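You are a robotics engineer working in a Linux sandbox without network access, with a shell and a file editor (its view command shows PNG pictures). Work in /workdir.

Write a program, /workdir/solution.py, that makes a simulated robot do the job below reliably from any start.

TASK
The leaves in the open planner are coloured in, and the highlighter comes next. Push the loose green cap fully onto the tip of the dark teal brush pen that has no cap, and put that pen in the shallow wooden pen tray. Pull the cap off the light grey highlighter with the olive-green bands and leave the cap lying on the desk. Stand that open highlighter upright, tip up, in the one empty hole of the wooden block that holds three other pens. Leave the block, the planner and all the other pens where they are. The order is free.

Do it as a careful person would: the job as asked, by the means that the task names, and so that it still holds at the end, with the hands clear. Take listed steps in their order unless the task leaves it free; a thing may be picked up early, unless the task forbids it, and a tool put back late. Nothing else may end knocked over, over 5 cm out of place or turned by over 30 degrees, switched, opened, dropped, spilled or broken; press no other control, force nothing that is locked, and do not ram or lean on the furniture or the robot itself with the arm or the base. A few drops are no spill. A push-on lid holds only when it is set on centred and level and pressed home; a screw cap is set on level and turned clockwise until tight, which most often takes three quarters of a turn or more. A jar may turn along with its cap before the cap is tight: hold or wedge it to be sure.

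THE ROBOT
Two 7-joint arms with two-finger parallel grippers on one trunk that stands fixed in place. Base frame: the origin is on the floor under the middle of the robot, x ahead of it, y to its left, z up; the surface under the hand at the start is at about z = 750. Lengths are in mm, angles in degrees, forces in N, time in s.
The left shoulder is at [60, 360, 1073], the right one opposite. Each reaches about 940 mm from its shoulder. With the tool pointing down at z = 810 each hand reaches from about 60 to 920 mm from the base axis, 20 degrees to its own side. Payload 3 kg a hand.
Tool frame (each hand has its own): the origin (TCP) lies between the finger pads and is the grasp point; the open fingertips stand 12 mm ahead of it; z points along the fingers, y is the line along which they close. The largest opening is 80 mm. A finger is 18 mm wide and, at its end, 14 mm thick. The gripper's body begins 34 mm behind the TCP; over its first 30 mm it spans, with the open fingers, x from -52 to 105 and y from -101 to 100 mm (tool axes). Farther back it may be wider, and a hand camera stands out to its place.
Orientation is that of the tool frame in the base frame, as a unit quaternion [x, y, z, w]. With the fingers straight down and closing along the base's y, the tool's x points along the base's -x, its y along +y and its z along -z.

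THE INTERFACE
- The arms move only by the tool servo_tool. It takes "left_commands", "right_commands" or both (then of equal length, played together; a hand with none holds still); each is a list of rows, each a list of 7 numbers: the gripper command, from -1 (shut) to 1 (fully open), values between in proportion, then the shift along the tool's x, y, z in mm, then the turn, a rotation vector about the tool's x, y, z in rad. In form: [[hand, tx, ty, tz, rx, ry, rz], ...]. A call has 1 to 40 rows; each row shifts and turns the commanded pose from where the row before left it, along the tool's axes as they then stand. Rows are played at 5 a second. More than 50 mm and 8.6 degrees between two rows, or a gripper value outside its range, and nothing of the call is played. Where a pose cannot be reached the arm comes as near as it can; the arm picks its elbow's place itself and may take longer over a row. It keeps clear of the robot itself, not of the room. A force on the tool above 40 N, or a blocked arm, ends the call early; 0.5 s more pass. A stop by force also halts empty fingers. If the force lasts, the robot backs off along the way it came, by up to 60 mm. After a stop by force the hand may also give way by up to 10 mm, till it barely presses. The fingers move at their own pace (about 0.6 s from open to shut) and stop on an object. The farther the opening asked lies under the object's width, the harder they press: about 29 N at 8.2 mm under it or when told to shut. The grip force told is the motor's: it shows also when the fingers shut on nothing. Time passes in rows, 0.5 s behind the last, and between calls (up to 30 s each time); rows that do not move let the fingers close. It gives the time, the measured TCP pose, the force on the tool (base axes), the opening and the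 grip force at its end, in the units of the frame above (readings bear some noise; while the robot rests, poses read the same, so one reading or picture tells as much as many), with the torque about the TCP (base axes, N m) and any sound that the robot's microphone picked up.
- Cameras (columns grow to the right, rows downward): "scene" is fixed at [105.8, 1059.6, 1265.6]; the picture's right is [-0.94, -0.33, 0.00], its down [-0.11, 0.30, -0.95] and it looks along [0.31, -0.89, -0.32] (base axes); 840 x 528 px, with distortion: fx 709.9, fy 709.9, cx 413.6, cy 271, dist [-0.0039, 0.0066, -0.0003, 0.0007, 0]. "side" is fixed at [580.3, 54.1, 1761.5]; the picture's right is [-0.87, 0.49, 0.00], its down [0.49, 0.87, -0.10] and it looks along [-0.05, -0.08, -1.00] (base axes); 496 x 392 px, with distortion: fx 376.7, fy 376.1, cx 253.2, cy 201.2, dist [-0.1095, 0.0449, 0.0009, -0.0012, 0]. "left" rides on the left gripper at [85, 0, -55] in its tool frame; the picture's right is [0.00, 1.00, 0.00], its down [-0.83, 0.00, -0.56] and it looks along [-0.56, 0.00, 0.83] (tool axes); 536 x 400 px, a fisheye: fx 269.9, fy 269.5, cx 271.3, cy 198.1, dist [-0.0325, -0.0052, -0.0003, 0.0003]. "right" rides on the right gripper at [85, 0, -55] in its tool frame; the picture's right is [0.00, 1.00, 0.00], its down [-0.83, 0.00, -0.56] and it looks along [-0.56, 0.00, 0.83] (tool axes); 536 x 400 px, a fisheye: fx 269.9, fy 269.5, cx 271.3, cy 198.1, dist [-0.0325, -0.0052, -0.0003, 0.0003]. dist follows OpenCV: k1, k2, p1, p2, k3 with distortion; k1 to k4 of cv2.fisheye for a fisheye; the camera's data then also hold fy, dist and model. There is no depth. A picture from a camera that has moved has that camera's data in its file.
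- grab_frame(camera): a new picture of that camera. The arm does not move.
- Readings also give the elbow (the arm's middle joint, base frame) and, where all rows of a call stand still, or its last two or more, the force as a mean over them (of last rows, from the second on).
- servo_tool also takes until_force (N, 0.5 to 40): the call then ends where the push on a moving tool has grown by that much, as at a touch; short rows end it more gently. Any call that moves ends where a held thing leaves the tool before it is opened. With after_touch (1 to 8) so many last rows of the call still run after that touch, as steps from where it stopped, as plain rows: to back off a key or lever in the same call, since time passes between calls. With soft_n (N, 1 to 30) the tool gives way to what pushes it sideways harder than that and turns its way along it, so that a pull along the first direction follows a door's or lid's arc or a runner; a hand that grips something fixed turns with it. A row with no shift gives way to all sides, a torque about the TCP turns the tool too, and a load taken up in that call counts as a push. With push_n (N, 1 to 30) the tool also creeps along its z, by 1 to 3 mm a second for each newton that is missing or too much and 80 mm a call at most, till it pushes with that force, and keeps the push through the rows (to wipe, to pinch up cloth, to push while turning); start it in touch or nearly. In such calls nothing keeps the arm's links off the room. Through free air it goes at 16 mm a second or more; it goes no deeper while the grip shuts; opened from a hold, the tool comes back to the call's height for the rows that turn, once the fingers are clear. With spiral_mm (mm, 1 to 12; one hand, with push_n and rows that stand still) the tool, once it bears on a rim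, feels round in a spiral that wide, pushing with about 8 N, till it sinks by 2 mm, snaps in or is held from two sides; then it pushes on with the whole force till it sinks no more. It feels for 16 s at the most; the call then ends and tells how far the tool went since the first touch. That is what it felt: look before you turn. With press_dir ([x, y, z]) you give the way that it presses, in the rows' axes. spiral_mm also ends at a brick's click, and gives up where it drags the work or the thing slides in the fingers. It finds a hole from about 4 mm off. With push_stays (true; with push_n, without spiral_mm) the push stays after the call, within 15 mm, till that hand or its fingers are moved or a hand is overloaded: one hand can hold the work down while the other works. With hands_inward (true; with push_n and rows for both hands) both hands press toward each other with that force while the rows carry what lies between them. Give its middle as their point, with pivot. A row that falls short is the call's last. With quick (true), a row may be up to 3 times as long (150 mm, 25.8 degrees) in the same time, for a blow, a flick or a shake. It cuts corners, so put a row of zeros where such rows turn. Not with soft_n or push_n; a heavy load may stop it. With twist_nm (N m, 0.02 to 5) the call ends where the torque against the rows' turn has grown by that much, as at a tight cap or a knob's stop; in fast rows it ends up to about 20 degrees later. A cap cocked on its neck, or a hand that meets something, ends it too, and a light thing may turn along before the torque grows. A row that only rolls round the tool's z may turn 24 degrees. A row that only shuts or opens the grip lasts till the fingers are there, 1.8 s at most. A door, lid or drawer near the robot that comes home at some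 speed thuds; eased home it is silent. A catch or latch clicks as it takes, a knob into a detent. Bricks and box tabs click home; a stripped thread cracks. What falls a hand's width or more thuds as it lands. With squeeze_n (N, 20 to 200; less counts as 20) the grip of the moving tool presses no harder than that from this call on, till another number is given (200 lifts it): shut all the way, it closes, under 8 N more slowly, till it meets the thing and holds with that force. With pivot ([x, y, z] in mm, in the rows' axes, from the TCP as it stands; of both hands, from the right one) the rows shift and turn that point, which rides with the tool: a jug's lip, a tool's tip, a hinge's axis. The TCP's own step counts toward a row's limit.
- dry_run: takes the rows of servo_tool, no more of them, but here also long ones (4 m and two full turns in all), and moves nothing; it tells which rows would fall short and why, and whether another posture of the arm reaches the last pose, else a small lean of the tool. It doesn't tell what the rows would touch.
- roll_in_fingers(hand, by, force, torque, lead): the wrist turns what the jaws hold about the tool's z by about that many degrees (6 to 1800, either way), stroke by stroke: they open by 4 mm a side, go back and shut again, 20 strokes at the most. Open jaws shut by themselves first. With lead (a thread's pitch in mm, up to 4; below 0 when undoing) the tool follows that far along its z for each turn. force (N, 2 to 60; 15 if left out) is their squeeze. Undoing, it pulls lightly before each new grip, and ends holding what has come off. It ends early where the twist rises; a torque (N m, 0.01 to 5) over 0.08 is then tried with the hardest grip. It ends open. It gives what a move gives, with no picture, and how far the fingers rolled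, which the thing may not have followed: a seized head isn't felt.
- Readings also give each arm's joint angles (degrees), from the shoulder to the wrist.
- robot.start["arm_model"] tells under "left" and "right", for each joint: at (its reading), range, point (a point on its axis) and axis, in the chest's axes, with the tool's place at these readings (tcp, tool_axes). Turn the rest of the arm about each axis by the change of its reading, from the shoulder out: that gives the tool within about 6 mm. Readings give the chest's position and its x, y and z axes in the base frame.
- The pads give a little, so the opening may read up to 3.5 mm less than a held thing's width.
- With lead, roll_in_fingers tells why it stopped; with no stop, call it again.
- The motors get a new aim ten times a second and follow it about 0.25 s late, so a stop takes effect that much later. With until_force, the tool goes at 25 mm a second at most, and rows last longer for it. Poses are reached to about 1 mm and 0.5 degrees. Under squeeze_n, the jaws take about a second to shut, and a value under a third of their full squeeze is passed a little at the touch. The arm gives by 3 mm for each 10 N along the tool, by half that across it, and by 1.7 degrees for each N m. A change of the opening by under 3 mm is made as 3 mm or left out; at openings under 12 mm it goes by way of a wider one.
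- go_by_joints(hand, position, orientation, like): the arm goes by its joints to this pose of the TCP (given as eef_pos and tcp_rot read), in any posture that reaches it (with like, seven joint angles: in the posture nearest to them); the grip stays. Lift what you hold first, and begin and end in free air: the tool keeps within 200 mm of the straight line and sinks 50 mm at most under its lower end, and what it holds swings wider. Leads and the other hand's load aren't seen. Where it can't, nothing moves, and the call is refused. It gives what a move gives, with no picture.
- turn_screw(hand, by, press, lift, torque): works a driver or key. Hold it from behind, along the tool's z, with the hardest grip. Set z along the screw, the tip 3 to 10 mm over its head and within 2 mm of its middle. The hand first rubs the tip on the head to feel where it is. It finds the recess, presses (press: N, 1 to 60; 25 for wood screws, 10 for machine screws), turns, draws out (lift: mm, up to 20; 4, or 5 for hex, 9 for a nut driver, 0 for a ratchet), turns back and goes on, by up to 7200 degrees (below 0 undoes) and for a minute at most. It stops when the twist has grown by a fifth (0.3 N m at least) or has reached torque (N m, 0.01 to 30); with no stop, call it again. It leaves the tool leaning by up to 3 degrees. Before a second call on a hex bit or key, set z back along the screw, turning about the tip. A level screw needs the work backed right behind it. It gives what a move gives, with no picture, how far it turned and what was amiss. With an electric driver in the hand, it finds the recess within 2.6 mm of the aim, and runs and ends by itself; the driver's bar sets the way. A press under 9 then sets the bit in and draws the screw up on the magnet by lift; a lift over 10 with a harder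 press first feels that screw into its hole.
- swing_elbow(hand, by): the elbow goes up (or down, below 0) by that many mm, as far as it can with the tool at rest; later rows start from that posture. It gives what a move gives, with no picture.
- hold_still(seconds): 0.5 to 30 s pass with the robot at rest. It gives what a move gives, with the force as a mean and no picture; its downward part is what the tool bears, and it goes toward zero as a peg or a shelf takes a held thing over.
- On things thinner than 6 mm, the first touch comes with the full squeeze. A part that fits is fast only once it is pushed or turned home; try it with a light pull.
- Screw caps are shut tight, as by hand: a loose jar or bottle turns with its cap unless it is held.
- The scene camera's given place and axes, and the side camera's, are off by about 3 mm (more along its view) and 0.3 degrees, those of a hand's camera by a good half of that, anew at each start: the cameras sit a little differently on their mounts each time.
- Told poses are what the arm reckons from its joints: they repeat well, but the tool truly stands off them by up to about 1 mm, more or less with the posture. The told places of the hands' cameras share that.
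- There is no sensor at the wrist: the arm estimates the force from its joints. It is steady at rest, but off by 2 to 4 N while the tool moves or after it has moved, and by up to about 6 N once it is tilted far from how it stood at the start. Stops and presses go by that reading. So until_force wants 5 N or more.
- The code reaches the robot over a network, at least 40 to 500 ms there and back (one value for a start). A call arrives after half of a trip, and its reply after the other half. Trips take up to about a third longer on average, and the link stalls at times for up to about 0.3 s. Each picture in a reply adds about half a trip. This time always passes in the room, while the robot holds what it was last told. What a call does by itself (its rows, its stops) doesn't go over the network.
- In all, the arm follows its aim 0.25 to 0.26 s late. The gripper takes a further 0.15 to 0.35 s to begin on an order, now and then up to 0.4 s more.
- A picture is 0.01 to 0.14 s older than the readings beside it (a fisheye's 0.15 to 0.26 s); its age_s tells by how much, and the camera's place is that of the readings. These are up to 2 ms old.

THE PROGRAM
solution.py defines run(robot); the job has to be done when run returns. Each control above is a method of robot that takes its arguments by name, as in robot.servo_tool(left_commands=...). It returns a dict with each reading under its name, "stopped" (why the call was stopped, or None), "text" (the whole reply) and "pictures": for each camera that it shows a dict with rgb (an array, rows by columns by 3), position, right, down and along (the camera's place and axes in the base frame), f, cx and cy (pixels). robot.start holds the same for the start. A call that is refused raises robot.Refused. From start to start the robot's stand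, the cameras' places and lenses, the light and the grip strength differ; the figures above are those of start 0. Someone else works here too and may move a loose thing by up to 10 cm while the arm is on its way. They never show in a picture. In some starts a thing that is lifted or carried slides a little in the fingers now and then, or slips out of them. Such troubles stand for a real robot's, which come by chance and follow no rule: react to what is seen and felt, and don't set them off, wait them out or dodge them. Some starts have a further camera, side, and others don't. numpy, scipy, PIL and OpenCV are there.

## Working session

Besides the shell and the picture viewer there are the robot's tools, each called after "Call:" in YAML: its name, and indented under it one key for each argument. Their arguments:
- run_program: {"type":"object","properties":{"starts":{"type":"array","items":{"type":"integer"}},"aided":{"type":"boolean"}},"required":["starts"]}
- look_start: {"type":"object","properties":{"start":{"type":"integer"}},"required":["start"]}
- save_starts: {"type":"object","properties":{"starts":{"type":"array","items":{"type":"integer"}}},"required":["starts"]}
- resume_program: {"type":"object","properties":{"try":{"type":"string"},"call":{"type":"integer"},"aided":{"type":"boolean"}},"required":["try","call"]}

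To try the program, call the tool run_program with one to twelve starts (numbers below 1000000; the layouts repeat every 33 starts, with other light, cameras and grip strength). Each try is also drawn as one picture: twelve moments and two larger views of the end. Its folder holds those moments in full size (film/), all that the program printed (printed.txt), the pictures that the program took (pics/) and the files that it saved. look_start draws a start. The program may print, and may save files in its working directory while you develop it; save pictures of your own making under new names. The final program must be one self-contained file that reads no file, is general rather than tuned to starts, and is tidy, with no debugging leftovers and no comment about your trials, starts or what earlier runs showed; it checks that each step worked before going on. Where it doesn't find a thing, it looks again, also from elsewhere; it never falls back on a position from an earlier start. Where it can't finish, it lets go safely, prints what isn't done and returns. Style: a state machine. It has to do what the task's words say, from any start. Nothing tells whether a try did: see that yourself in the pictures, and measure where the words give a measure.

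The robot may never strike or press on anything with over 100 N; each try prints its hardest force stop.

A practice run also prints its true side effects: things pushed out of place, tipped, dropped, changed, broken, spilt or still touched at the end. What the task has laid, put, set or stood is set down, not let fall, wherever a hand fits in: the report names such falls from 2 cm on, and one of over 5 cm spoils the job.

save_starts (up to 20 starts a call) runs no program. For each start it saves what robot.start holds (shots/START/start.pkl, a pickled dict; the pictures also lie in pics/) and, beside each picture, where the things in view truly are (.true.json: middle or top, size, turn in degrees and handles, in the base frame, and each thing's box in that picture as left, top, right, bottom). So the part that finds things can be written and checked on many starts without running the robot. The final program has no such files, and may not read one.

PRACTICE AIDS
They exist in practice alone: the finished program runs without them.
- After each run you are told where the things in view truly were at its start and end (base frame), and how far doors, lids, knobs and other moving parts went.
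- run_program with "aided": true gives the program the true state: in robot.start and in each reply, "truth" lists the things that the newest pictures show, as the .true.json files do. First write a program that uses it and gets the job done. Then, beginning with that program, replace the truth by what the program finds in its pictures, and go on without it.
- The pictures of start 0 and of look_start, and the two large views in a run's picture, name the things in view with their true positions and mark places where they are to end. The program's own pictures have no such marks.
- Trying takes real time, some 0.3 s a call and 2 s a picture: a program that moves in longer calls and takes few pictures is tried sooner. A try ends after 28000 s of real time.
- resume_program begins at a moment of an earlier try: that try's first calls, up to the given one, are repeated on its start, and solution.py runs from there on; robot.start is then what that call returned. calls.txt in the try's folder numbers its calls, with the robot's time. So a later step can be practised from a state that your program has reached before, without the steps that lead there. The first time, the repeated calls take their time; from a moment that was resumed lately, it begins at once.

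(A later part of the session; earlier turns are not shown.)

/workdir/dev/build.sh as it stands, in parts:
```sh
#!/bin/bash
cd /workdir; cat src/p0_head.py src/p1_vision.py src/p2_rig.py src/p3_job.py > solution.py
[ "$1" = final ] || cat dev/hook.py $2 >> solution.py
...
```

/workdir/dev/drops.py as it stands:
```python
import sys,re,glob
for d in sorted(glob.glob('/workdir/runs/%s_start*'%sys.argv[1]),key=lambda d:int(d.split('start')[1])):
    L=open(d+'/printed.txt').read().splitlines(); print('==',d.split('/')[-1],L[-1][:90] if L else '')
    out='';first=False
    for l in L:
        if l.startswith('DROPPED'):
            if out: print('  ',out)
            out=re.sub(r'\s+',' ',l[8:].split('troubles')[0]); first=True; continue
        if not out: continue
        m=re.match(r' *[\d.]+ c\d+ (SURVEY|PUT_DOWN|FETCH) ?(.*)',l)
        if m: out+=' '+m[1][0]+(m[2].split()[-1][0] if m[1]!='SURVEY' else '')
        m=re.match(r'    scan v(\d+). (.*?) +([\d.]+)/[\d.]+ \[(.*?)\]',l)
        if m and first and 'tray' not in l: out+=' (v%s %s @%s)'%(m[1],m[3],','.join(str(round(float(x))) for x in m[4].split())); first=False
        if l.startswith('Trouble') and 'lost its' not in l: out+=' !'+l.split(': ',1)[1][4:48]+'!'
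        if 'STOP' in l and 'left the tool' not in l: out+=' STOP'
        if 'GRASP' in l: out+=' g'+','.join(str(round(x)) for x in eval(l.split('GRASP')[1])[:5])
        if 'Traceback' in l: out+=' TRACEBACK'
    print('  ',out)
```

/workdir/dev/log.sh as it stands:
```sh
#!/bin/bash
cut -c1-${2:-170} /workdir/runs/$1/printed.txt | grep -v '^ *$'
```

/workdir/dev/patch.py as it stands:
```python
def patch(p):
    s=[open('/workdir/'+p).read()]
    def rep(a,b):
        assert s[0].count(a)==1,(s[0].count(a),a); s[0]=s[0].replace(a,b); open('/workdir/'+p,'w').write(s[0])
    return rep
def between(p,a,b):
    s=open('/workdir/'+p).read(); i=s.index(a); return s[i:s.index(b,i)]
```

Call:
run_program:
  starts: [0,4,2,3]
  aided: true

```text
start 0: the program ran to its end; ended at 53 s after 19 calls; force stops 0; side effects: pen sage/cap is still touched; picture: runs/024_start0/film.png
truly, at the start (base frame, mm): sage brush pen middle [818.0, -104.0, 767.0], turned 13.0 degrees; pen tray top [500.0, -150.0, 755.0], turned -90.0 degrees; olive highlighter middle [468.0, 100.0, 756.0], turned -90.0 degrees; marker stand's hole top [570.0, 256.0, 754.0], turned 90.0 degrees; blush highlighter cap middle [571.0, 230.0, 872.0], turned -180.0 degrees; sepia fineliner cap middle [571.0, 204.0, 872.0], turned -180.0 degrees; black fineliner cap middle [571.0, 178.0, 872.0], turned -180.0 degrees; mist pen cap middle [572.0, -147.0, 761.0], turned -90.0 degrees; brick pen cap middle [570.0, -167.0, 761.0], turned -90.0 degrees; cocoa pen cap middle [571.0, -126.0, 761.0], turned -90.0 degrees; sky pen cap middle [570.0, -106.0, 761.0], turned -90.0 degrees; plum pen cap middle [572.0, -85.0, 761.0], turned -90.0 degrees; mist brush pen middle [497.0, -147.0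, 760.0], turned -90.0 degrees; coral pen cap middle [571.0, -65.0, 761.0], turned -90.0 degrees; cocoa brush pen middle [496.0, -126.0, 760.0], turned -90.0 degrees; brick brush pen middle [495.0, -167.0, 760.0], turned -90.0 degrees
truly, at the end (base frame, mm): sage brush pen middle [818.0, -104.0, 767.0], turned 14.0 degrees; pen tray top [500.0, -150.0, 755.0], turned -90.0 degrees; olive highlighter middle [468.0, 100.0, 756.0], turned -90.0 degrees; marker stand's hole top [570.0, 256.0, 754.0], turned 90.0 degrees; sage pen cap middle [717.0, 50.0, 812.0], turned 151.0 degrees; bookmark ribbon middle [669.0, 11.0, 751.0], its own corners [[702.0, 16.0, 756.0], [700.0, 25.0, 756.0], [636.0, 6.0, 750.0], [639.0, -2.0, 750.0]], 100% lying open; left calendar page middle [777.0, 116.0, 762.0], its own corners [[659.0, 146.0, 764.0], [703.0, 16.0, 759.0], [897.0, 85.0, 759.0], [849.0, 214.0, 764.0]], 100% lying open; planner cover middle [776.0, 118.0, 757.0], turned to 177.9 degrees (shut 0.0, open 180.0); right calendar page middle [823.0, -16.0, 762.0], its own corners [[703.0, 15.0, 759.0], [751.0, -114.0, 764.0], [941.0, -46.0, 764.0], [897.0, 84.0, 759.0]], 100% lying open; review page middle [823.0, -16.0, 762.0], its own corners [[703.0, 15.0, 759.0], [751.0, -114.0, 764.0], [941.0, -46.0, 764.0], [897.0, 84.0, 759.0]], 100% lying open; planner middle [826.0, -20.0, 757.0], turned -70.0 degrees; binder clip lever middle [751.0, 181.0, 765.0], turned to 32.2 degrees (shut 0.0, open 67.0); wire binder clip middle [748.0, 191.0, 752.0], turned 107.0 degrees; elastic strap middle [834.0, -63.0, 751.0], its own corners [[741.0, -100.0, 754.0], [738.0, -93.0, 754.0], [939.0, -30.0, 751.0], [936.0, -22.0, 751.0]], 100% lying open; moss pen cap middle [570.0, -44.0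, 761.0], turned -90.0 degrees; coral pen cap middle [571.0, -65.0, 761.0], turned -90.0 degrees
truly, parts that move: binder clip lever turns from 0 (shut) to 67 (open) degrees: 32.9 at the start, 32.2 to 32.9 on the way, 32.2 at the end; planner cover turns from 0 (shut) to 180 (open) degrees: 177.9 at the start, 177.9 to 177.9 on the way, 177.9 at the end; binder clip lever turns from 0 (shut) to 67 (open) degrees: 33.7 at the start, 32.5 to 33.7 on the way, 32.5 at the end; binder clip lever turns from 0 (shut) to 68 (open) degrees: 31.4 at the start, 31.4 to 31.4 on the way, 31.4 at the end
                                                                                                                                                                                                                                                                                                                                                                                                                                                                                                                                                                                                                                                                                                                                                                                                                                                                                                                                                                                                                                                                                                                                                                                                                                                                                                                                                                                                                                                                                                                                                                                                                                                                                                                                                                                                                                                                   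                                                                                                                                                                                                                                                                                                                                                                                                                                                                                                                                                                                                                                                                                                            
END  52.6 c19 {} []

start 4: the program ran to its end; ended at 51 s after 19 calls; force stops 0; side effects: pen sage/cap is still touched; picture: runs/024_start4/film.png
truly, at the start (base frame, mm): sage brush pen middle [768.0, -154.0, 767.0], turned 13.0 degrees; pen tray top [450.0, -200.0, 755.0], turned -90.0 degrees; olive highlighter middle [418.0, 50.0, 756.0], turned -90.0 degrees; marker stand's hole top [520.0, 206.0, 754.0], turned 90.0 degrees; sepia fineliner cap middle [521.0, 154.0, 872.0], turned -180.0 degrees; blush highlighter cap middle [521.0, 180.0, 872.0], turned -180.0 degrees; black fineliner cap middle [521.0, 128.0, 872.0], turned -180.0 degrees; sepia fineliner middle [520.0, 154.0, 816.0], turned -180.0 degrees; blush highlighter middle [520.0, 180.0, 816.0], turned -180.0 degrees; black fineliner middle [520.0, 128.0, 816.0], turned -180.0 degrees; marker stand middle [520.0, 167.0, 779.0], turned 90.0 degrees; sand brush pen middle [561.0, 280.0, 755.0], turned 90.0 degrees; sand pen cap middle [485.0, 280.0, 756.0], turned 90.0 degrees; binder clip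 lever middle [701.0, 131.0, 765.0], turned to 32.9 degrees (shut 0.0, open 67.0); ochre brush pen middle [561.0, 330.0, 755.0], turned 90.0 degrees; ochre pen cap middle [485.0, 330.0, 756.0], turned 90.0 degrees
truly, at the end (base frame, mm): sage brush pen middle [768.0, -154.0, 767.0], turned 14.0 degrees; pen tray top [450.0, -200.0, 755.0], turned -90.0 degrees; olive highlighter middle [418.0, 50.0, 756.0], turned -90.0 degrees; marker stand's hole top [520.0, 206.0, 754.0], turned 90.0 degrees; sage pen cap middle [667.0, -2.0, 812.0], turned 151.0 degrees; bookmark ribbon middle [619.0, -39.0, 751.0], its own corners [[652.0, -34.0, 756.0], [650.0, -25.0, 756.0], [586.0, -44.0, 750.0], [589.0, -52.0, 750.0]], 100% lying open; left calendar page middle [727.0, 66.0, 762.0], its own corners [[609.0, 96.0, 764.0], [653.0, -34.0, 759.0], [847.0, 35.0, 759.0], [799.0, 164.0, 764.0]], 100% lying open; planner cover middle [726.0, 68.0, 757.0], turned to 177.9 degrees (shut 0.0, open 180.0); right calendar page middle [773.0, -66.0, 762.0], its own corners [[653.0, -35.0, 759.0], [701.0, -164.0, 764.0], [891.0, -96.0, 764.0], [847.0, 34.0, 759.0]], 100% lying open; review page middle [773.0, -66.0, 762.0], its own corners [[653.0, -35.0, 759.0], [701.0, -164.0, 764.0], [891.0, -96.0, 764.0], [847.0, 34.0, 759.0]], 100% lying open; planner middle [776.0, -70.0, 757.0], turned -70.0 degrees; binder clip lever middle [701.0, 131.0, 766.0], turned to 34.1 degrees (shut 0.0, open 67.0); wire binder clip middle [698.0, 141.0, 752.0], turned 107.0 degrees; elastic strap middle [784.0, -113.0, 751.0], its own corners [[691.0, -150.0, 754.0], [688.0, -143.0, 754.0], [889.0, -80.0, 751.0], [886.0, -72.0, 751.0]], 100% lying open; moss pen cap middle [520.0, -94.0, 761.0], turned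 -90.0 degrees; black fineliner middle [520.0, 128.0, 816.0], turned -180.0 degrees
truly, parts that move: binder clip lever turns from 0 (shut) to 67 (open) degrees: 32.9 at the start, 32.9 to 34.1 on the way, 34.1 at the end; binder clip lever turns from 0 (shut) to 67 (open) degrees: 32.9 at the start, 32.9 to 33.8 on the way, 33.8 at the end; binder clip lever turns from 0 (shut) to 68 (open) degrees: 31.4 at the start, 31.4 to 31.4 on the way, 31.4 at the end; planner cover turns from 0 (shut) to 180 (open) degrees: 177.9 at the start, 177.9 to 177.9 on the way, 177.9 at the end
                                                                                                                                                                                                                                                                                                                                                                                                                                                                                                                                                                                                                                                                                                                                                                                                                                                                                                                                                                                                                                                                                                                                                                                                                                                                                                                                                                                                                                                                                                                                                                                                                                                                                                                                                                                                                                                                                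                                                                                                                                                                                                                                                                                                                                                                                                                                                                                                                                                                                                                                                                                               
END  50.3 c19 {} []

start 2: the program ran to its end; ended at 49 s after 19 calls; force stops 0; side effects: pen sage/cap is still touched; picture: runs/024_start2/film.png
truly, at the start (base frame, mm): sage brush pen middle [768.0, -104.0, 767.0], turned 13.0 degrees; pen tray top [450.0, -150.0, 755.0], turned -90.0 degrees; olive highlighter middle [418.0, 100.0, 756.0], turned -90.0 degrees; marker stand's hole top [520.0, 256.0, 754.0], turned 90.0 degrees; blush highlighter cap middle [521.0, 230.0, 872.0], turned 180.0 degrees; sepia fineliner cap middle [521.0, 204.0, 872.0], turned 180.0 degrees; black fineliner cap middle [521.0, 178.0, 872.0], turned 180.0 degrees; blush highlighter middle [520.0, 230.0, 816.0], turned 180.0 degrees; sepia fineliner middle [520.0, 204.0, 816.0], turned 180.0 degrees; mist pen cap middle [522.0, -147.0, 761.0], turned -90.0 degrees; brick pen cap middle [520.0, -167.0, 761.0], turned -90.0 degrees; cocoa pen cap middle [521.0, -126.0, 761.0], turned -90.0 degrees; sky pen cap middle [520.0, -106.0, 761.0], turned -90.0 degrees; black fineliner middle [520.0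, 178.0, 816.0], turned 180.0 degrees; mist brush pen middle [446.0, -147.0, 760.0], turned -90.0 degrees; brick brush pen middle [444.0, -167.0, 760.0], turned -90.0 degrees
truly, at the end (base frame, mm): sage brush pen middle [768.0, -104.0, 767.0], turned 14.0 degrees; pen tray top [450.0, -150.0, 755.0], turned -90.0 degrees; olive highlighter middle [418.0, 100.0, 756.0], turned -90.0 degrees; marker stand's hole top [520.0, 256.0, 754.0], turned 90.0 degrees; sage pen cap middle [669.0, 46.0, 812.0], turned 151.0 degrees; bookmark ribbon middle [619.0, 11.0, 751.0], its own corners [[652.0, 16.0, 756.0], [650.0, 24.0, 756.0], [586.0, 6.0, 750.0], [589.0, -2.0, 750.0]], 100% lying open; left calendar page middle [727.0, 116.0, 762.0], its own corners [[609.0, 146.0, 764.0], [653.0, 15.0, 759.0], [847.0, 84.0, 759.0], [799.0, 214.0, 764.0]], 100% lying open; planner cover middle [726.0, 118.0, 757.0], turned to 177.9 degrees (shut 0.0, open 180.0); right calendar page middle [773.0, -16.0, 762.0], its own corners [[653.0, 15.0, 759.0], [701.0, -114.0, 764.0], [891.0, -46.0, 764.0], [847.0, 84.0, 759.0]], 100% lying open; review page middle [773.0, -16.0, 762.0], its own corners [[653.0, 15.0, 759.0], [701.0, -114.0, 764.0], [891.0, -46.0, 764.0], [847.0, 84.0, 759.0]], 100% lying open; planner middle [776.0, -20.0, 757.0], turned -70.0 degrees; binder clip lever middle [702.0, 180.0, 765.0], turned to 32.3 degrees (shut 0.0, open 67.0); wire binder clip middle [698.0, 191.0, 752.0], turned 107.0 degrees; elastic strap middle [784.0, -63.0, 751.0], its own corners [[691.0, -101.0, 754.0], [688.0, -93.0, 754.0], [889.0, -30.0, 751.0], [886.0, -23.0, 751.0]], 100% lying open; moss pen cap middle [520.0, -44.0, 761.0], turned -90.0 degrees; coral pen cap middle [521.0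, -65.0, 761.0], turned -90.0 degrees
truly, parts that move: binder clip lever turns from 0 (shut) to 67 (open) degrees: 32.9 at the start, 32.2 to 32.9 on the way, 32.7 at the end; planner cover turns from 0 (shut) to 180 (open) degrees: 177.9 at the start, 177.9 to 177.9 on the way, 177.9 at the end; binder clip lever turns from 0 (shut) to 68 (open) degrees: 31.4 at the start, 31.4 to 31.4 on the way, 31.4 at the end; binder clip lever turns from 0 (shut) to 67 (open) degrees: 32.9 at the start, 32.3 to 34.2 on the way, 32.3 at the end
                                                                                                                                                                                                                                                                                                                                                                                                                                                                                                                                                                                                                                                                                                                                                                                                                                                                                                                                                                                                                                                                                                                                                                                                                                                                                                                                                                                                                                                                                                                                                                                                                                                                                                                                                                                                                                                                                                                              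                                                                                                                                                                                                                                                                                                                                                                                                                                                                                                                                                                                                                                                 
END  48.4 c19 {} []

start 3: the program ran to its end; ended at 48 s after 19 calls; force stops 0; side effects: pen sage/cap is still touched; picture: runs/024_start3/film.png
truly, at the start (base frame, mm): sage brush pen middle [818.0, -104.0, 767.0], turned 13.0 degrees; pen tray top [500.0, -150.0, 755.0], turned -90.0 degrees; olive highlighter middle [468.0, 100.0, 756.0], turned -90.0 degrees; marker stand's hole top [570.0, 256.0, 754.0], turned 90.0 degrees; blush highlighter cap middle [571.0, 230.0, 872.0], turned 180.0 degrees; sepia fineliner cap middle [571.0, 204.0, 872.0], turned 180.0 degrees; black fineliner cap middle [571.0, 178.0, 872.0], turned 180.0 degrees; brick brush pen middle [494.0, -167.0, 760.0], turned -90.0 degrees; mist brush pen middle [496.0, -147.0, 760.0], turned -90.0 degrees; brick pen cap middle [570.0, -167.0, 761.0], turned -90.0 degrees; pen tray middle [500.0, -150.0, 758.0], turned -90.0 degrees; cocoa brush pen middle [495.0, -126.0, 760.0], turned -90.0 degrees; mist pen cap middle [572.0, -147.0, 761.0], turned -90.0 degrees; cocoa pen cap middle [571.0, -126.0, 761.0], turned -90.0 degrees; sky brush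 pen middle [494.0, -106.0, 760.0], turned -90.0 degrees; sky pen cap middle [570.0, -106.0, 761.0], turned -90.0 degrees
truly, at the end (base frame, mm): sage brush pen middle [818.0, -104.0, 767.0], turned 14.0 degrees; pen tray top [500.0, -150.0, 755.0], turned -90.0 degrees; olive highlighter middle [468.0, 100.0, 756.0], turned -90.0 degrees; marker stand's hole top [570.0, 256.0, 754.0], turned 90.0 degrees; sage pen cap middle [719.0, 47.0, 812.0], turned 150.0 degrees; bookmark ribbon middle [669.0, 11.0, 751.0], its own corners [[702.0, 16.0, 756.0], [700.0, 24.0, 756.0], [636.0, 6.0, 750.0], [639.0, -2.0, 750.0]], 100% lying open; left calendar page middle [777.0, 116.0, 762.0], its own corners [[659.0, 146.0, 764.0], [703.0, 15.0, 759.0], [897.0, 84.0, 759.0], [849.0, 213.0, 764.0]], 100% lying open; planner cover middle [776.0, 118.0, 757.0], turned to 177.9 degrees (shut 0.0, open 180.0); right calendar page middle [823.0, -16.0, 762.0], its own corners [[703.0, 15.0, 759.0], [751.0, -114.0, 764.0], [941.0, -46.0, 764.0], [897.0, 84.0, 759.0]], 100% lying open; review page middle [823.0, -16.0, 762.0], its own corners [[703.0, 15.0, 759.0], [751.0, -114.0, 764.0], [941.0, -46.0, 764.0], [897.0, 84.0, 759.0]], 100% lying open; planner middle [826.0, -20.0, 757.0], turned -70.0 degrees; binder clip lever middle [751.0, 181.0, 765.0], turned to 32.2 degrees (shut 0.0, open 67.0); wire binder clip middle [748.0, 191.0, 752.0], turned 107.0 degrees; elastic strap middle [834.0, -63.0, 751.0], its own corners [[741.0, -101.0, 754.0], [738.0, -93.0, 754.0], [939.0, -30.0, 751.0], [936.0, -23.0, 751.0]], 100% lying open; moss pen cap middle [570.0, -44.0, 761.0], turned -90.0 degrees; coral pen cap middle [571.0, -65.0, 761.0], turned -90.0 degrees
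truly, parts that move: binder clip lever turns from 0 (shut) to 67 (open) degrees: 32.9 at the start, 32.2 to 32.9 on the way, 32.2 at the end; planner cover turns from 0 (shut) to 180 (open) degrees: 177.9 at the start, 177.9 to 177.9 on the way, 177.9 at the end; binder clip lever turns from 0 (shut) to 67 (open) degrees: 32.2 at the start, 32.2 to 33.3 on the way, 33.3 at the end; binder clip lever turns from 0 (shut) to 68 (open) degrees: 31.4 at the start, 31.4 to 31.4 on the way, 31.4 at the end
                                                                                                                                                                                                                                                                                                                                                                                                                                                                                                                                                                                                                                                                                                                                                                                                                                                                                                                                                                                                                                                                                                                                                                                                                                                                                                                                                                                                                                                                                                                                                                                                                                                                                                                                                                                                                                                                                                                                                                    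                                                                                                                                                                                                                                                                                                                                                                                                                                                                                                                                                                                                           
END  47.9 c19 {} []
```

```bash
cd /workdir && dev/log.sh 024_start0 200 | tail -15
```

```text
    state = state()
  File "solution.py", line 1492, in g
    print(_t(), name.upper(), *[getattr(x, "name", x) for x in a]); return f(self, *a)
                                                                           ~^^^^^^^^^^
  File "solution.py", line 1166, in fetch
    self.inspect(side)
    ~~~~~~~~~~~~^^^^^^
  File "solution.py", line 1114, in inspect
    self.adopt([sighting])
    ~~~~~~~~~~^^^^^^^^^^^^
  File "solution.py", line 1101, in adopt
    for shape, _, _, side in (s.guess for s in sightings):
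        ^^^^^^^^^^^^^^^^^
ValueError: too many values to unpack (expected 4)
END  52.6 c19 {} []
```

```bash
cd /workdir && cat > /tmp/p.py <<'E'
exec(open('dev/patch.py').read())
rep=patch('src/p3_job.py')
rep('''        for shape, _, _, side in (s.guess for s in sightings):''','''        for shape, side in ((s.guess.shape, s.guess.hand) for s in sightings):''')
E
python3 /tmp/p.py; grep -n "guess\b.*=\|, _, " src/*.py | grep "for " ; dev/build.sh dev dev/toss.py
```

```text
src/p1_vision.py:381:        for view, guess, _, edges, *_ in sightings:
src/p1_vision.py:434:        for (paint, _, points), keep in zip(sieves, (1200, 400, 150, 60)):
1549 solution.py
```

Call:
run_program:
  starts: [0,4,2,3]
  aided: true

```text
start 0: the program ran to its end; ended at 1036 s after 386 calls; force stops 0; side effects: none; picture: runs/025_start0/film.png
truly, at the start (base frame, mm): sage brush pen middle [818.0, -104.0, 767.0], turned 13.0 degrees; pen tray top [500.0, -150.0, 755.0], turned -90.0 degrees; olive highlighter middle [468.0, 100.0, 756.0], turned -90.0 degrees; marker stand's hole top [570.0, 256.0, 754.0], turned 90.0 degrees; blush highlighter cap middle [571.0, 230.0, 872.0], turned -180.0 degrees; sepia fineliner cap middle [571.0, 204.0, 872.0], turned -180.0 degrees; black fineliner cap middle [571.0, 178.0, 872.0], turned -180.0 degrees; mist pen cap middle [572.0, -147.0, 761.0], turned -90.0 degrees; brick pen cap middle [570.0, -167.0, 761.0], turned -90.0 degrees; cocoa pen cap middle [571.0, -126.0, 761.0], turned -90.0 degrees; sky pen cap middle [570.0, -106.0, 761.0], turned -90.0 degrees; plum pen cap middle [572.0, -85.0, 761.0], turned -90.0 degrees; mist brush pen middle [497.0, -147.0, 760.0], turned -90.0 degrees; coral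 pen cap middle [571.0, -65.0, 761.0], turned -90.0 degrees; cocoa brush pen middle [496.0, -126.0, 760.0], turned -90.0 degrees; brick brush pen middle [495.0, -167.0, 760.0], turned -90.0 degrees
truly, at the end (base frame, mm): sage brush pen middle [818.0, -104.0, 767.0], turned 14.0 degrees; pen tray top [500.0, -150.0, 755.0], turned -90.0 degrees; olive highlighter middle [468.0, 100.0, 756.0], turned -90.0 degrees; marker stand's hole top [570.0, 256.0, 754.0], turned 90.0 degrees; black fineliner cap middle [571.0, 178.0, 872.0], turned -180.0 degrees; sepia fineliner cap middle [571.0, 204.0, 872.0], turned -180.0 degrees; label printer's power key middle [716.0, -584.0, 788.0], slid to -0.0 (shut 0.0, open 2.0); blush highlighter cap middle [571.0, 230.0, 872.0], turned -180.0 degrees; print key middle [716.0, -632.0, 788.0], slid to -0.0 (shut 0.0, open 2.0); black fineliner middle [570.0, 178.0, 816.0], turned -180.0 degrees; misspelt label middle [645.0, -590.0, 750.0], turned -66.0 degrees; left calendar page middle [777.0, 116.0, 762.0], its own corners [[659.0, 146.0, 764.0], [703.0, 16.0, 759.0], [897.0, 85.0, 759.0], [849.0, 214.0, 764.0]], 100% lying open; binder clip lever middle [751.0, 181.0, 765.0], turned to 32.3 degrees (shut 0.0, open 67.0); planner cover middle [776.0, 118.0, 757.0], turned to 177.9 degrees (shut 0.0, open 180.0); sepia fineliner middle [570.0, 204.0, 816.0], turned -180.0 degrees; bookmark ribbon middle [669.0, 11.0, 751.0], its own corners [[702.0, 16.0, 756.0], [700.0, 25.0, 756.0], [636.0, 6.0, 750.0], [639.0, -2.0, 750.0]], 100% lying open
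truly, parts that move: binder clip lever turns from 0 (shut) to 67 (open) degrees: 32.9 at the start, 32.3 to 32.9 on the way, 32.3 at the end; planner cover turns from 0 (shut) to 180 (open) degrees: 177.9 at the start, 177.9 to 177.9 on the way, 177.9 at the end; binder clip lever turns from 0 (shut) to 67 (open) degrees: 33.6 at the start, 32.3 to 33.6 on the way, 32.3 at the end; binder clip lever turns from 0 (shut) to 68 (open) degrees: 31.4 at the start, 31.4 to 31.4 on the way, 31.4 at the end; label printer's power key slides from 0 (shut) to 2 (open) mm: -0 at the start, -0 to -0 on the way, -0 at the end; print key slides from 0 (shut) to 2 (open) mm: -0 at the start, -0 to -0 on the way, -0 at the end; ink pad lid turns from 0 (shut) to 175 (open) degrees: -0 at the start, -0 to -0 on the way, -0 at the end; cassette flap turns from 0 (shut) to 110 (open) degrees: -0 at the start, -0 to -0 on the way, -0 at the end
                                                                                                                                                                                                                                                                                                                                                                                                                                                                                                                                                                                                                                                                                                                                                                                                                                                                                                                                                                                                                                                                                                                                                                                                                                                                                                                                                                                                                                                                                                                  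                                                                                                                                                                                                                                                                                                                                                                                                                                                                                                                                                                                                                                                                                                                                                                                                                                                                                                                                                                                                                                       
END 1035.8 c386 {'toss': 20} ['withdraw']

start 4: the program ran to its end; ended at 975 s after 363 calls; force stops 0; side effects: none; picture: runs/025_start4/film.png
truly, at the start (base frame, mm): sage brush pen middle [768.0, -154.0, 767.0], turned 13.0 degrees; pen tray top [450.0, -200.0, 755.0], turned -90.0 degrees; olive highlighter middle [418.0, 50.0, 756.0], turned -90.0 degrees; marker stand's hole top [520.0, 206.0, 754.0], turned 90.0 degrees; sepia fineliner cap middle [521.0, 154.0, 872.0], turned -180.0 degrees; blush highlighter cap middle [521.0, 180.0, 872.0], turned -180.0 degrees; black fineliner cap middle [521.0, 128.0, 872.0], turned -180.0 degrees; sepia fineliner middle [520.0, 154.0, 816.0], turned -180.0 degrees; blush highlighter middle [520.0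, 180.0, 816.0], turned -180.0 degrees; black fineliner middle [520.0, 128.0, 816.0], turned -180.0 degrees; marker stand middle [520.0, 167.0, 779.0], turned 90.0 degrees; sand brush pen middle [561.0, 280.0, 755.0], turned 90.0 degrees; sand pen cap middle [485.0, 280.0, 756.0], turned 90.0 degrees; binder clip lever middle [701.0, 131.0, 765.0], turned to 32.9 degrees (shut 0.0, open 67.0); ochre brush pen middle [561.0, 330.0, 755.0], turned 90.0 degrees; ochre pen cap middle [485.0, 330.0, 756.0], turned 90.0 degrees
truly, at the end (base frame, mm): sage brush pen middle [768.0, -153.0, 767.0], turned 14.0 degrees; pen tray top [450.0, -200.0, 755.0], turned -90.0 degrees; olive highlighter middle [418.0, 50.0, 756.0], turned -90.0 degrees; marker stand's hole top [520.0, 206.0, 754.0], turned 90.0 degrees; label printer's power key middle [666.0, -634.0, 788.0], slid to -0.0 (shut 0.0, open 2.0); print key middle [666.0, -682.0, 788.0], slid to -0.0 (shut 0.0, open 2.0); binder clip lever middle [701.0, 131.0, 765.0], turned to 33.0 degrees (shut 0.0, open 67.0); left calendar page middle [727.0, 66.0, 762.0], its own corners [[609.0, 96.0, 764.0], [653.0, -34.0, 759.0], [847.0, 35.0, 759.0], [799.0, 164.0, 764.0]], 100% lying open; black fineliner cap middle [521.0, 128.0, 872.0], turned -180.0 degrees; planner cover middle [726.0, 68.0, 757.0], turned to 177.9 degrees (shut 0.0, open 180.0); sepia fineliner cap middle [521.0, 154.0, 872.0], turned -180.0 degrees; label printer middle [710.0, -660.0, 768.0], turned -90.0 degrees; cassette flap middle [740.0, -660.0, 785.0], turned to -0.0 degrees (shut 0.0, open 110.0); wire binder clip middle [698.0, 141.0, 752.0], turned 107.0 degrees; blush highlighter cap middle [521.0, 180.0, 872.0], turned -180.0 degrees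; misspelt label middle [595.0, -640.0, 750.0], turned -66.0 degrees
truly, parts that move: binder clip lever turns from 0 (shut) to 67 (open) degrees: 32.9 at the start, 32.9 to 33 on the way, 33 at the end; binder clip lever turns from 0 (shut) to 67 (open) degrees: 32.9 at the start, 32.5 to 33.3 on the way, 33 at the end; binder clip lever turns from 0 (shut) to 68 (open) degrees: 31.4 at the start, 31.4 to 31.4 on the way, 31.4 at the end; planner cover turns from 0 (shut) to 180 (open) degrees: 177.9 at the start, 177.9 to 177.9 on the way, 177.9 at the end; label printer's power key slides from 0 (shut) to 2 (open) mm: -0 at the start, -0 to -0 on the way, -0 at the end; print key slides from 0 (shut) to 2 (open) mm: -0 at the start, -0 to -0 on the way, -0 at the end; cassette flap turns from 0 (shut) to 110 (open) degrees: -0 at the start, -0 to -0 on the way, -0 at the end; ink pad lid turns from 0 (shut) to 175 (open) degrees: -0 at the start, -0 to -0 on the way, -0 at the end
                                                                                                                                                                                                                                                                                                                                                                                                                                                                                                                                                                                                                                                                                                                                                                                                                                                                                                                                                                                                                                                                                                                                                                                                                                                                                                                                                                                                                                                   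                                                                                                                                                                                                                                                                                                                                                                                                                                                                                                                                                                                                                                                                                                                                                                                                                                                                                                                                                                                                                                                                                                       
END 975.0 c363 {'toss': 20} ['withdraw']

start 2: the program ran to its end; ended at 655 s after 237 calls; force stops 0; side effects: none; picture: runs/025_start2/film.png
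truly, at the start (base frame, mm): sage brush pen middle [768.0, -104.0, 767.0], turned 13.0 degrees; pen tray top [450.0, -150.0, 755.0], turned -90.0 degrees; olive highlighter middle [418.0, 100.0, 756.0], turned -90.0 degrees; marker stand's hole top [520.0, 256.0, 754.0], turned 90.0 degrees; blush highlighter cap middle [521.0, 230.0, 872.0], turned 180.0 degrees; sepia fineliner cap middle [521.0, 204.0, 872.0], turned 180.0 degrees; black fineliner cap middle [521.0, 178.0, 872.0], turned 180.0 degrees; blush highlighter middle [520.0, 230.0, 816.0], turned 180.0 degrees; sepia fineliner middle [520.0, 204.0, 816.0], turned 180.0 degrees; mist pen cap middle [522.0, -147.0, 761.0], turned -90.0 degrees; brick pen cap middle [520.0, -167.0, 761.0], turned -90.0 degrees; cocoa pen cap middle [521.0, -126.0, 761.0], turned -90.0 degrees; sky pen cap middle [520.0, -106.0, 761.0], turned -90.0 degrees; black fineliner middle [520.0, 178.0, 816.0], turned 180.0 degrees; mist brush pen middle [446.0, -147.0, 760.0], turned -90.0 degrees; brick brush pen middle [444.0, -167.0, 760.0], turned -90.0 degrees
truly, at the end (base frame, mm): sage brush pen middle [768.0, -104.0, 767.0], turned 14.0 degrees; pen tray top [450.0, -150.0, 755.0], turned -90.0 degrees; olive highlighter middle [418.0, 100.0, 756.0], turned -90.0 degrees; marker stand's hole top [520.0, 256.0, 754.0], turned 90.0 degrees; left calendar page middle [727.0, 116.0, 762.0], its own corners [[609.0, 146.0, 764.0], [653.0, 15.0, 759.0], [847.0, 84.0, 759.0], [799.0, 214.0, 764.0]], 100% lying open; planner cover middle [726.0, 118.0, 757.0], turned to 177.9 degrees (shut 0.0, open 180.0); binder clip lever middle [701.0, 181.0, 765.0], turned to 32.4 degrees (shut 0.0, open 67.0); eraser middle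 [580.0, -420.0, 756.0], turned -70.0 degrees; black fineliner cap middle [521.0, 178.0, 872.0], turned 180.0 degrees; wire binder clip middle [698.0, 191.0, 752.0], turned 107.0 degrees; sepia fineliner cap middle [521.0, 204.0, 872.0], turned 180.0 degrees; bookmark ribbon middle [619.0, 11.0, 751.0], its own corners [[652.0, 16.0, 756.0], [650.0, 24.0, 756.0], [586.0, 6.0, 750.0], [589.0, -2.0, 750.0]], 100% lying open; blush highlighter cap middle [521.0, 230.0, 872.0], turned 180.0 degrees; label printer's power key middle [666.0, -584.0, 788.0], slid to -0.0 (shut 0.0, open 2.0); right calendar page middle [773.0, -16.0, 762.0], its own corners [[653.0, 15.0, 759.0], [701.0, -114.0, 764.0], [891.0, -46.0, 764.0], [847.0, 84.0, 759.0]], 100% lying open; review page middle [773.0, -16.0, 762.0], its own corners [[653.0, 15.0, 759.0], [701.0, -114.0, 764.0], [891.0, -46.0, 764.0], [847.0, 84.0, 759.0]], 100% lying open
truly, parts that move: binder clip lever turns from 0 (shut) to 67 (open) degrees: 32.9 at the start, 32.4 to 32.9 on the way, 32.4 at the end; planner cover turns from 0 (shut) to 180 (open) degrees: 177.9 at the start, 177.9 to 177.9 on the way, 177.9 at the end; binder clip lever turns from 0 (shut) to 68 (open) degrees: 31.4 at the start, 31.4 to 31.4 on the way, 31.4 at the end; binder clip lever turns from 0 (shut) to 67 (open) degrees: 32.9 at the start, 32.4 to 32.9 on the way, 32.4 at the end; label printer's power key slides from 0 (shut) to 2 (open) mm: -0 at the start, -0 to -0 on the way, -0 at the end; ink pad lid turns from 0 (shut) to 175 (open) degrees: -0 at the start, -0 to -0 on the way, -0 at the end; cassette flap turns from 0 (shut) to 110 (open) degrees: -0 at the start, -0 to -0 on the way, -0 at the end
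                                                                                                                                                                                                                                                                                                                                                                                                                                                                                                                                                                                                                                                                                                                                                                                                                                                                                                                                                                                                                                                                                                                                                                                                                                                                                                                                                                                                                                                                                                                                                                                                                                                                                                                                                                                                                                                                                                                                                                                                                                                                                                                                                                                                                                                                                                                                                                                                                                                                                                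                                                          
END 654.9 c237 {'toss': 20} ['withdraw']

start 3: the program ran to its end; ended at 1089 s after 444 calls; force stops 1, the hardest at 40 N; side effects: none; picture: runs/025_start3/film.png
truly, at the start (base frame, mm): sage brush pen middle [818.0, -104.0, 767.0], turned 13.0 degrees; pen tray top [500.0, -150.0, 755.0], turned -90.0 degrees; olive highlighter middle [468.0, 100.0, 756.0], turned -90.0 degrees; marker stand's hole top [570.0, 256.0, 754.0], turned 90.0 degrees; blush highlighter cap middle [571.0, 230.0, 872.0], turned 180.0 degrees; sepia fineliner cap middle [571.0, 204.0, 872.0], turned 180.0 degrees; black fineliner cap middle [571.0, 178.0, 872.0], turned 180.0 degrees; brick brush pen middle [494.0, -167.0, 760.0], turned -90.0 degrees; mist brush pen middle [496.0, -147.0, 760.0], turned -90.0 degrees; brick pen cap middle [570.0, -167.0, 761.0], turned -90.0 degrees; pen tray middle [500.0, -150.0, 758.0], turned -90.0 degrees; cocoa brush pen middle [495.0, -126.0, 760.0], turned -90.0 degrees; mist pen cap middle [572.0, -147.0, 761.0], turned -90.0 degrees; cocoa pen cap middle [571.0, -126.0, 761.0], turned -90.0 degrees; sky brush pen middle [494.0, -106.0, 760.0], turned -90.0 degrees; sky pen cap middle [570.0, -106.0, 761.0], turned -90.0 degrees
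truly, at the end (base frame, mm): sage brush pen middle [818.0, -104.0, 767.0], turned 14.0 degrees; pen tray top [500.0, -151.0, 755.0], turned -90.0 degrees; olive highlighter middle [468.0, 100.0, 756.0], turned -90.0 degrees; marker stand's hole top [570.0, 256.0, 754.0], turned 90.0 degrees; black fineliner cap middle [571.0, 178.0, 872.0], turned 180.0 degrees; sepia fineliner cap middle [571.0, 204.0, 872.0], turned 180.0 degrees; label printer's power key middle [716.0, -584.0, 788.0], slid to -0.0 (shut 0.0, open 2.0); blush highlighter cap middle [571.0, 230.0, 872.0], turned 180.0 degrees; print key middle [716.0, -632.0, 788.0], slid to -0.0 (shut 0.0, open 2.0); black fineliner middle [570.0, 178.0, 816.0], turned 180.0 degrees; left calendar page middle [777.0, 116.0, 762.0], its own corners [[659.0, 146.0, 764.0], [703.0, 15.0, 759.0], [897.0, 84.0, 759.0], [849.0, 213.0, 764.0]], 100% lying open; misspelt label middle [645.0, -590.0, 750.0], turned -66.0 degrees; binder clip lever middle [751.0, 180.0, 765.0], turned to 32.5 degrees (shut 0.0, open 67.0); planner cover middle [776.0, 118.0, 757.0], turned to 177.9 degrees (shut 0.0, open 180.0); sepia fineliner middle [570.0, 204.0, 816.0], turned 180.0 degrees; bookmark ribbon middle [669.0, 11.0, 751.0], its own corners [[702.0, 16.0, 756.0], [700.0, 24.0, 756.0], [636.0, 6.0, 750.0], [639.0, -2.0, 750.0]], 100% lying open
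truly, parts that move: binder clip lever turns from 0 (shut) to 67 (open) degrees: 32.9 at the start, 32.5 to 33.8 on the way, 32.5 at the end; planner cover turns from 0 (shut) to 180 (open) degrees: 177.9 at the start, 177.9 to 177.9 on the way, 177.9 at the end; binder clip lever turns from 0 (shut) to 67 (open) degrees: 33.4 at the start, 32.5 to 33.7 on the way, 32.5 at the end; binder clip lever turns from 0 (shut) to 68 (open) degrees: 31.4 at the start, 31.4 to 31.4 on the way, 31.4 at the end; label printer's power key slides from 0 (shut) to 2 (open) mm: -0 at the start, -0 to -0 on the way, -0 at the end; ink pad lid turns from 0 (shut) to 175 (open) degrees: -0 at the start, -0 to -0 on the way, -0 at the end; print key slides from 0 (shut) to 2 (open) mm: -0 at the start, -0 to -0 on the way, -0 at the end; cassette flap turns from 0 (shut) to 110 (open) degrees: -0 at the start, -0 to -0 on the way, -0 at the end
                                                                                                                                                                                                                                                                                                                                                                                                                                                                                                                                                                                                                                                                                                                                                                                                                                                                                                                                                                                                                                                                                                                                                                                                                                                                                                                                                                                                                                                                                                                  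                                                                                                                                                                                                                                                                                                                                                                                                                                                                                                                                                                                                                                                                                                                                                                                                                                                                                                                                                                                                                                       
END 1089.1 c444 {'toss': 20} ['withdraw']
```

```bash
cd /workdir; python3 dev/drops.py 025 | sed 's/green cap is not where it was/NW/g; s/green cap is nowhere to be seen/NS/g; s/fingers did not get round the green cap alon/BADG/g'
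```

```text
== 025_start0 END 1035.8 c386 {'toss': 20} ['withdraw']
   in from [ 515. -197. 819.] az 275  Fl !NW! S (v10 0.76 @509,-177,782) !NS! S Fl g5,0,0,0,0 Pl Fl g5,0,0,0,0 !BADG! Fl g-2,0,0,0,0 !BADG! Fl g0,90,0,0,0 Pl Fl g12,0,0,0,0 !BADG! Fl g0,90,0,0,0 Pl Fl g0,90,0,0,0 Pl Fl g0,90,0,0,0 Pl Fl g0,90,0,0,0 Pl Fl g0,90,0,0,0 Pl Fl g0,90,0,0,0 Pl Fl g0,90,0,0,0 Pl Fl g0,90,0,0,0 Pl Fl g0,90,0,0,0 Pl Fl g0,90,0,0,0 Pl Fl g0,90,0,0,0 Pl Fl g0,90,0,0,0 Pl
== 025_start2 END 654.9 c237 {'toss': 20} ['withdraw']
   in from [526. -89. 820.] az 12  Fl !NW! S !NS! S Fl g12,0,8,0,0 Fl !NW! S !NS! S (v36 0.71 @517,-98,783) Fl g5,0,0,0,0 !BADG! Fl g12,0,0,0,0 !BADG! Fl g0,270,0,0,0 !BADG! Fl g-2,0,0,0,0 !BADG! Fl g12,0,0,0,0 !BADG! Fl g0,270,0,0,0 !BADG! Fl g5,0,0,0,0 !BADG! Fl g0,270,0,0,0 !BADG! Fl g-2,0,0,0,0 !BADG! Fl g12,0,0,0,0 !BADG! Fl g0,270,0,0,0 !BADG! Fl g-2,0,0,0,0 !BADG! Fl g5,0,0,0,0 !BADG! Fl g0,270,0,0,0 !BADG!
== 025_start3 END 1089.1 c444 {'toss': 20} ['withdraw']
   in from [578. -54. 820.] az 87  Fl !NW! S !NS! S (v20 0.80 @581,-50,791) Fl g5,0,0,-3,0
   in from [ 488. -177. 820.] az 45  Fl (v30 0.90 @488,-202,758) g5,0,0,0,0
   in from [ 447. -200. 819.] az 19  Fl (v34 0.83 @447,-200,761) g5,0,0,0,0 !BADG! Fl g12,0,0,0,0 STOP !BADG! Fl g-2,0,0,0,0 !BADG! Fl g0,90,0,0,3 !BADG! Fl g5,0,0,0,0 !BADG! Fl g0,90,0,0,6 Pl Fl g0,90,0,0,0 Pl Fl g0,90,0,0,0 Pl Fl g0,90,0,0,0 Pl Fl g0,90,0,0,0 Pl Fl g0,90,0,0,0 Pl Fl g0,90,0,0,0 Pl Fl g0,90,0,0,0 Pl Fl g0,90,0,0,0 Pl Fl g0,90,0,0,0 Pl Fl g0,90,0,0,0 Pl Fl g0,90,0,0,0 Pl Fl g0,90,0,0,0 Pl Fl g0,90,0,0,0 Pl
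== 025_start4 END 975.0 c363 {'toss': 20} ['withdraw']
   in from [ 464. -307. 820.] az 5  Fl !NW! S !NS! S (v21 0.78 @449,-310,757) Fl g0,90,0,0,-6 Pl Fl g5,0,0,0,0
   in from [ 397. -164. 820.] az 291  Fl !NW! S !NS! S Fl g5,0,0,0,0 Pl (v54 0.89 @592,-207,755) Fl g5,0,0,0,0
   in from [ 383. -290. 821.] az 236  Fl !NW! S !NS! S Fl g-20,0,0,0,0 !BADG! Fl g0,254,0,0,3 !BADG! Fl g-17,0,-15,0,0 !BADG! Fl g5,0,0,0,0 !BADG! Fl g0,74,0,0,-3 !BADG! Fl g-20,0,0,0,0 !BADG! Fl g-2,0,0,0,0 !BADG! Fl g0,74,0,0,-3 !BADG! Fl g12,0,0,0,0 !BADG! Fl g0,74,0,0,-3 !BADG! Fl g-20,0,0,0,0 !BADG! Fl g-2,0,0,0,0 !BADG! Fl g0,74,0,0,-3 !BADG! Fl g5,0,0,0,0 !BADG! Fl g-2,0,0,0,0 !BADG! Fl g0,74,0,0,-3 !BADG! Fl g12,0,0,0,0 !BADG!
```

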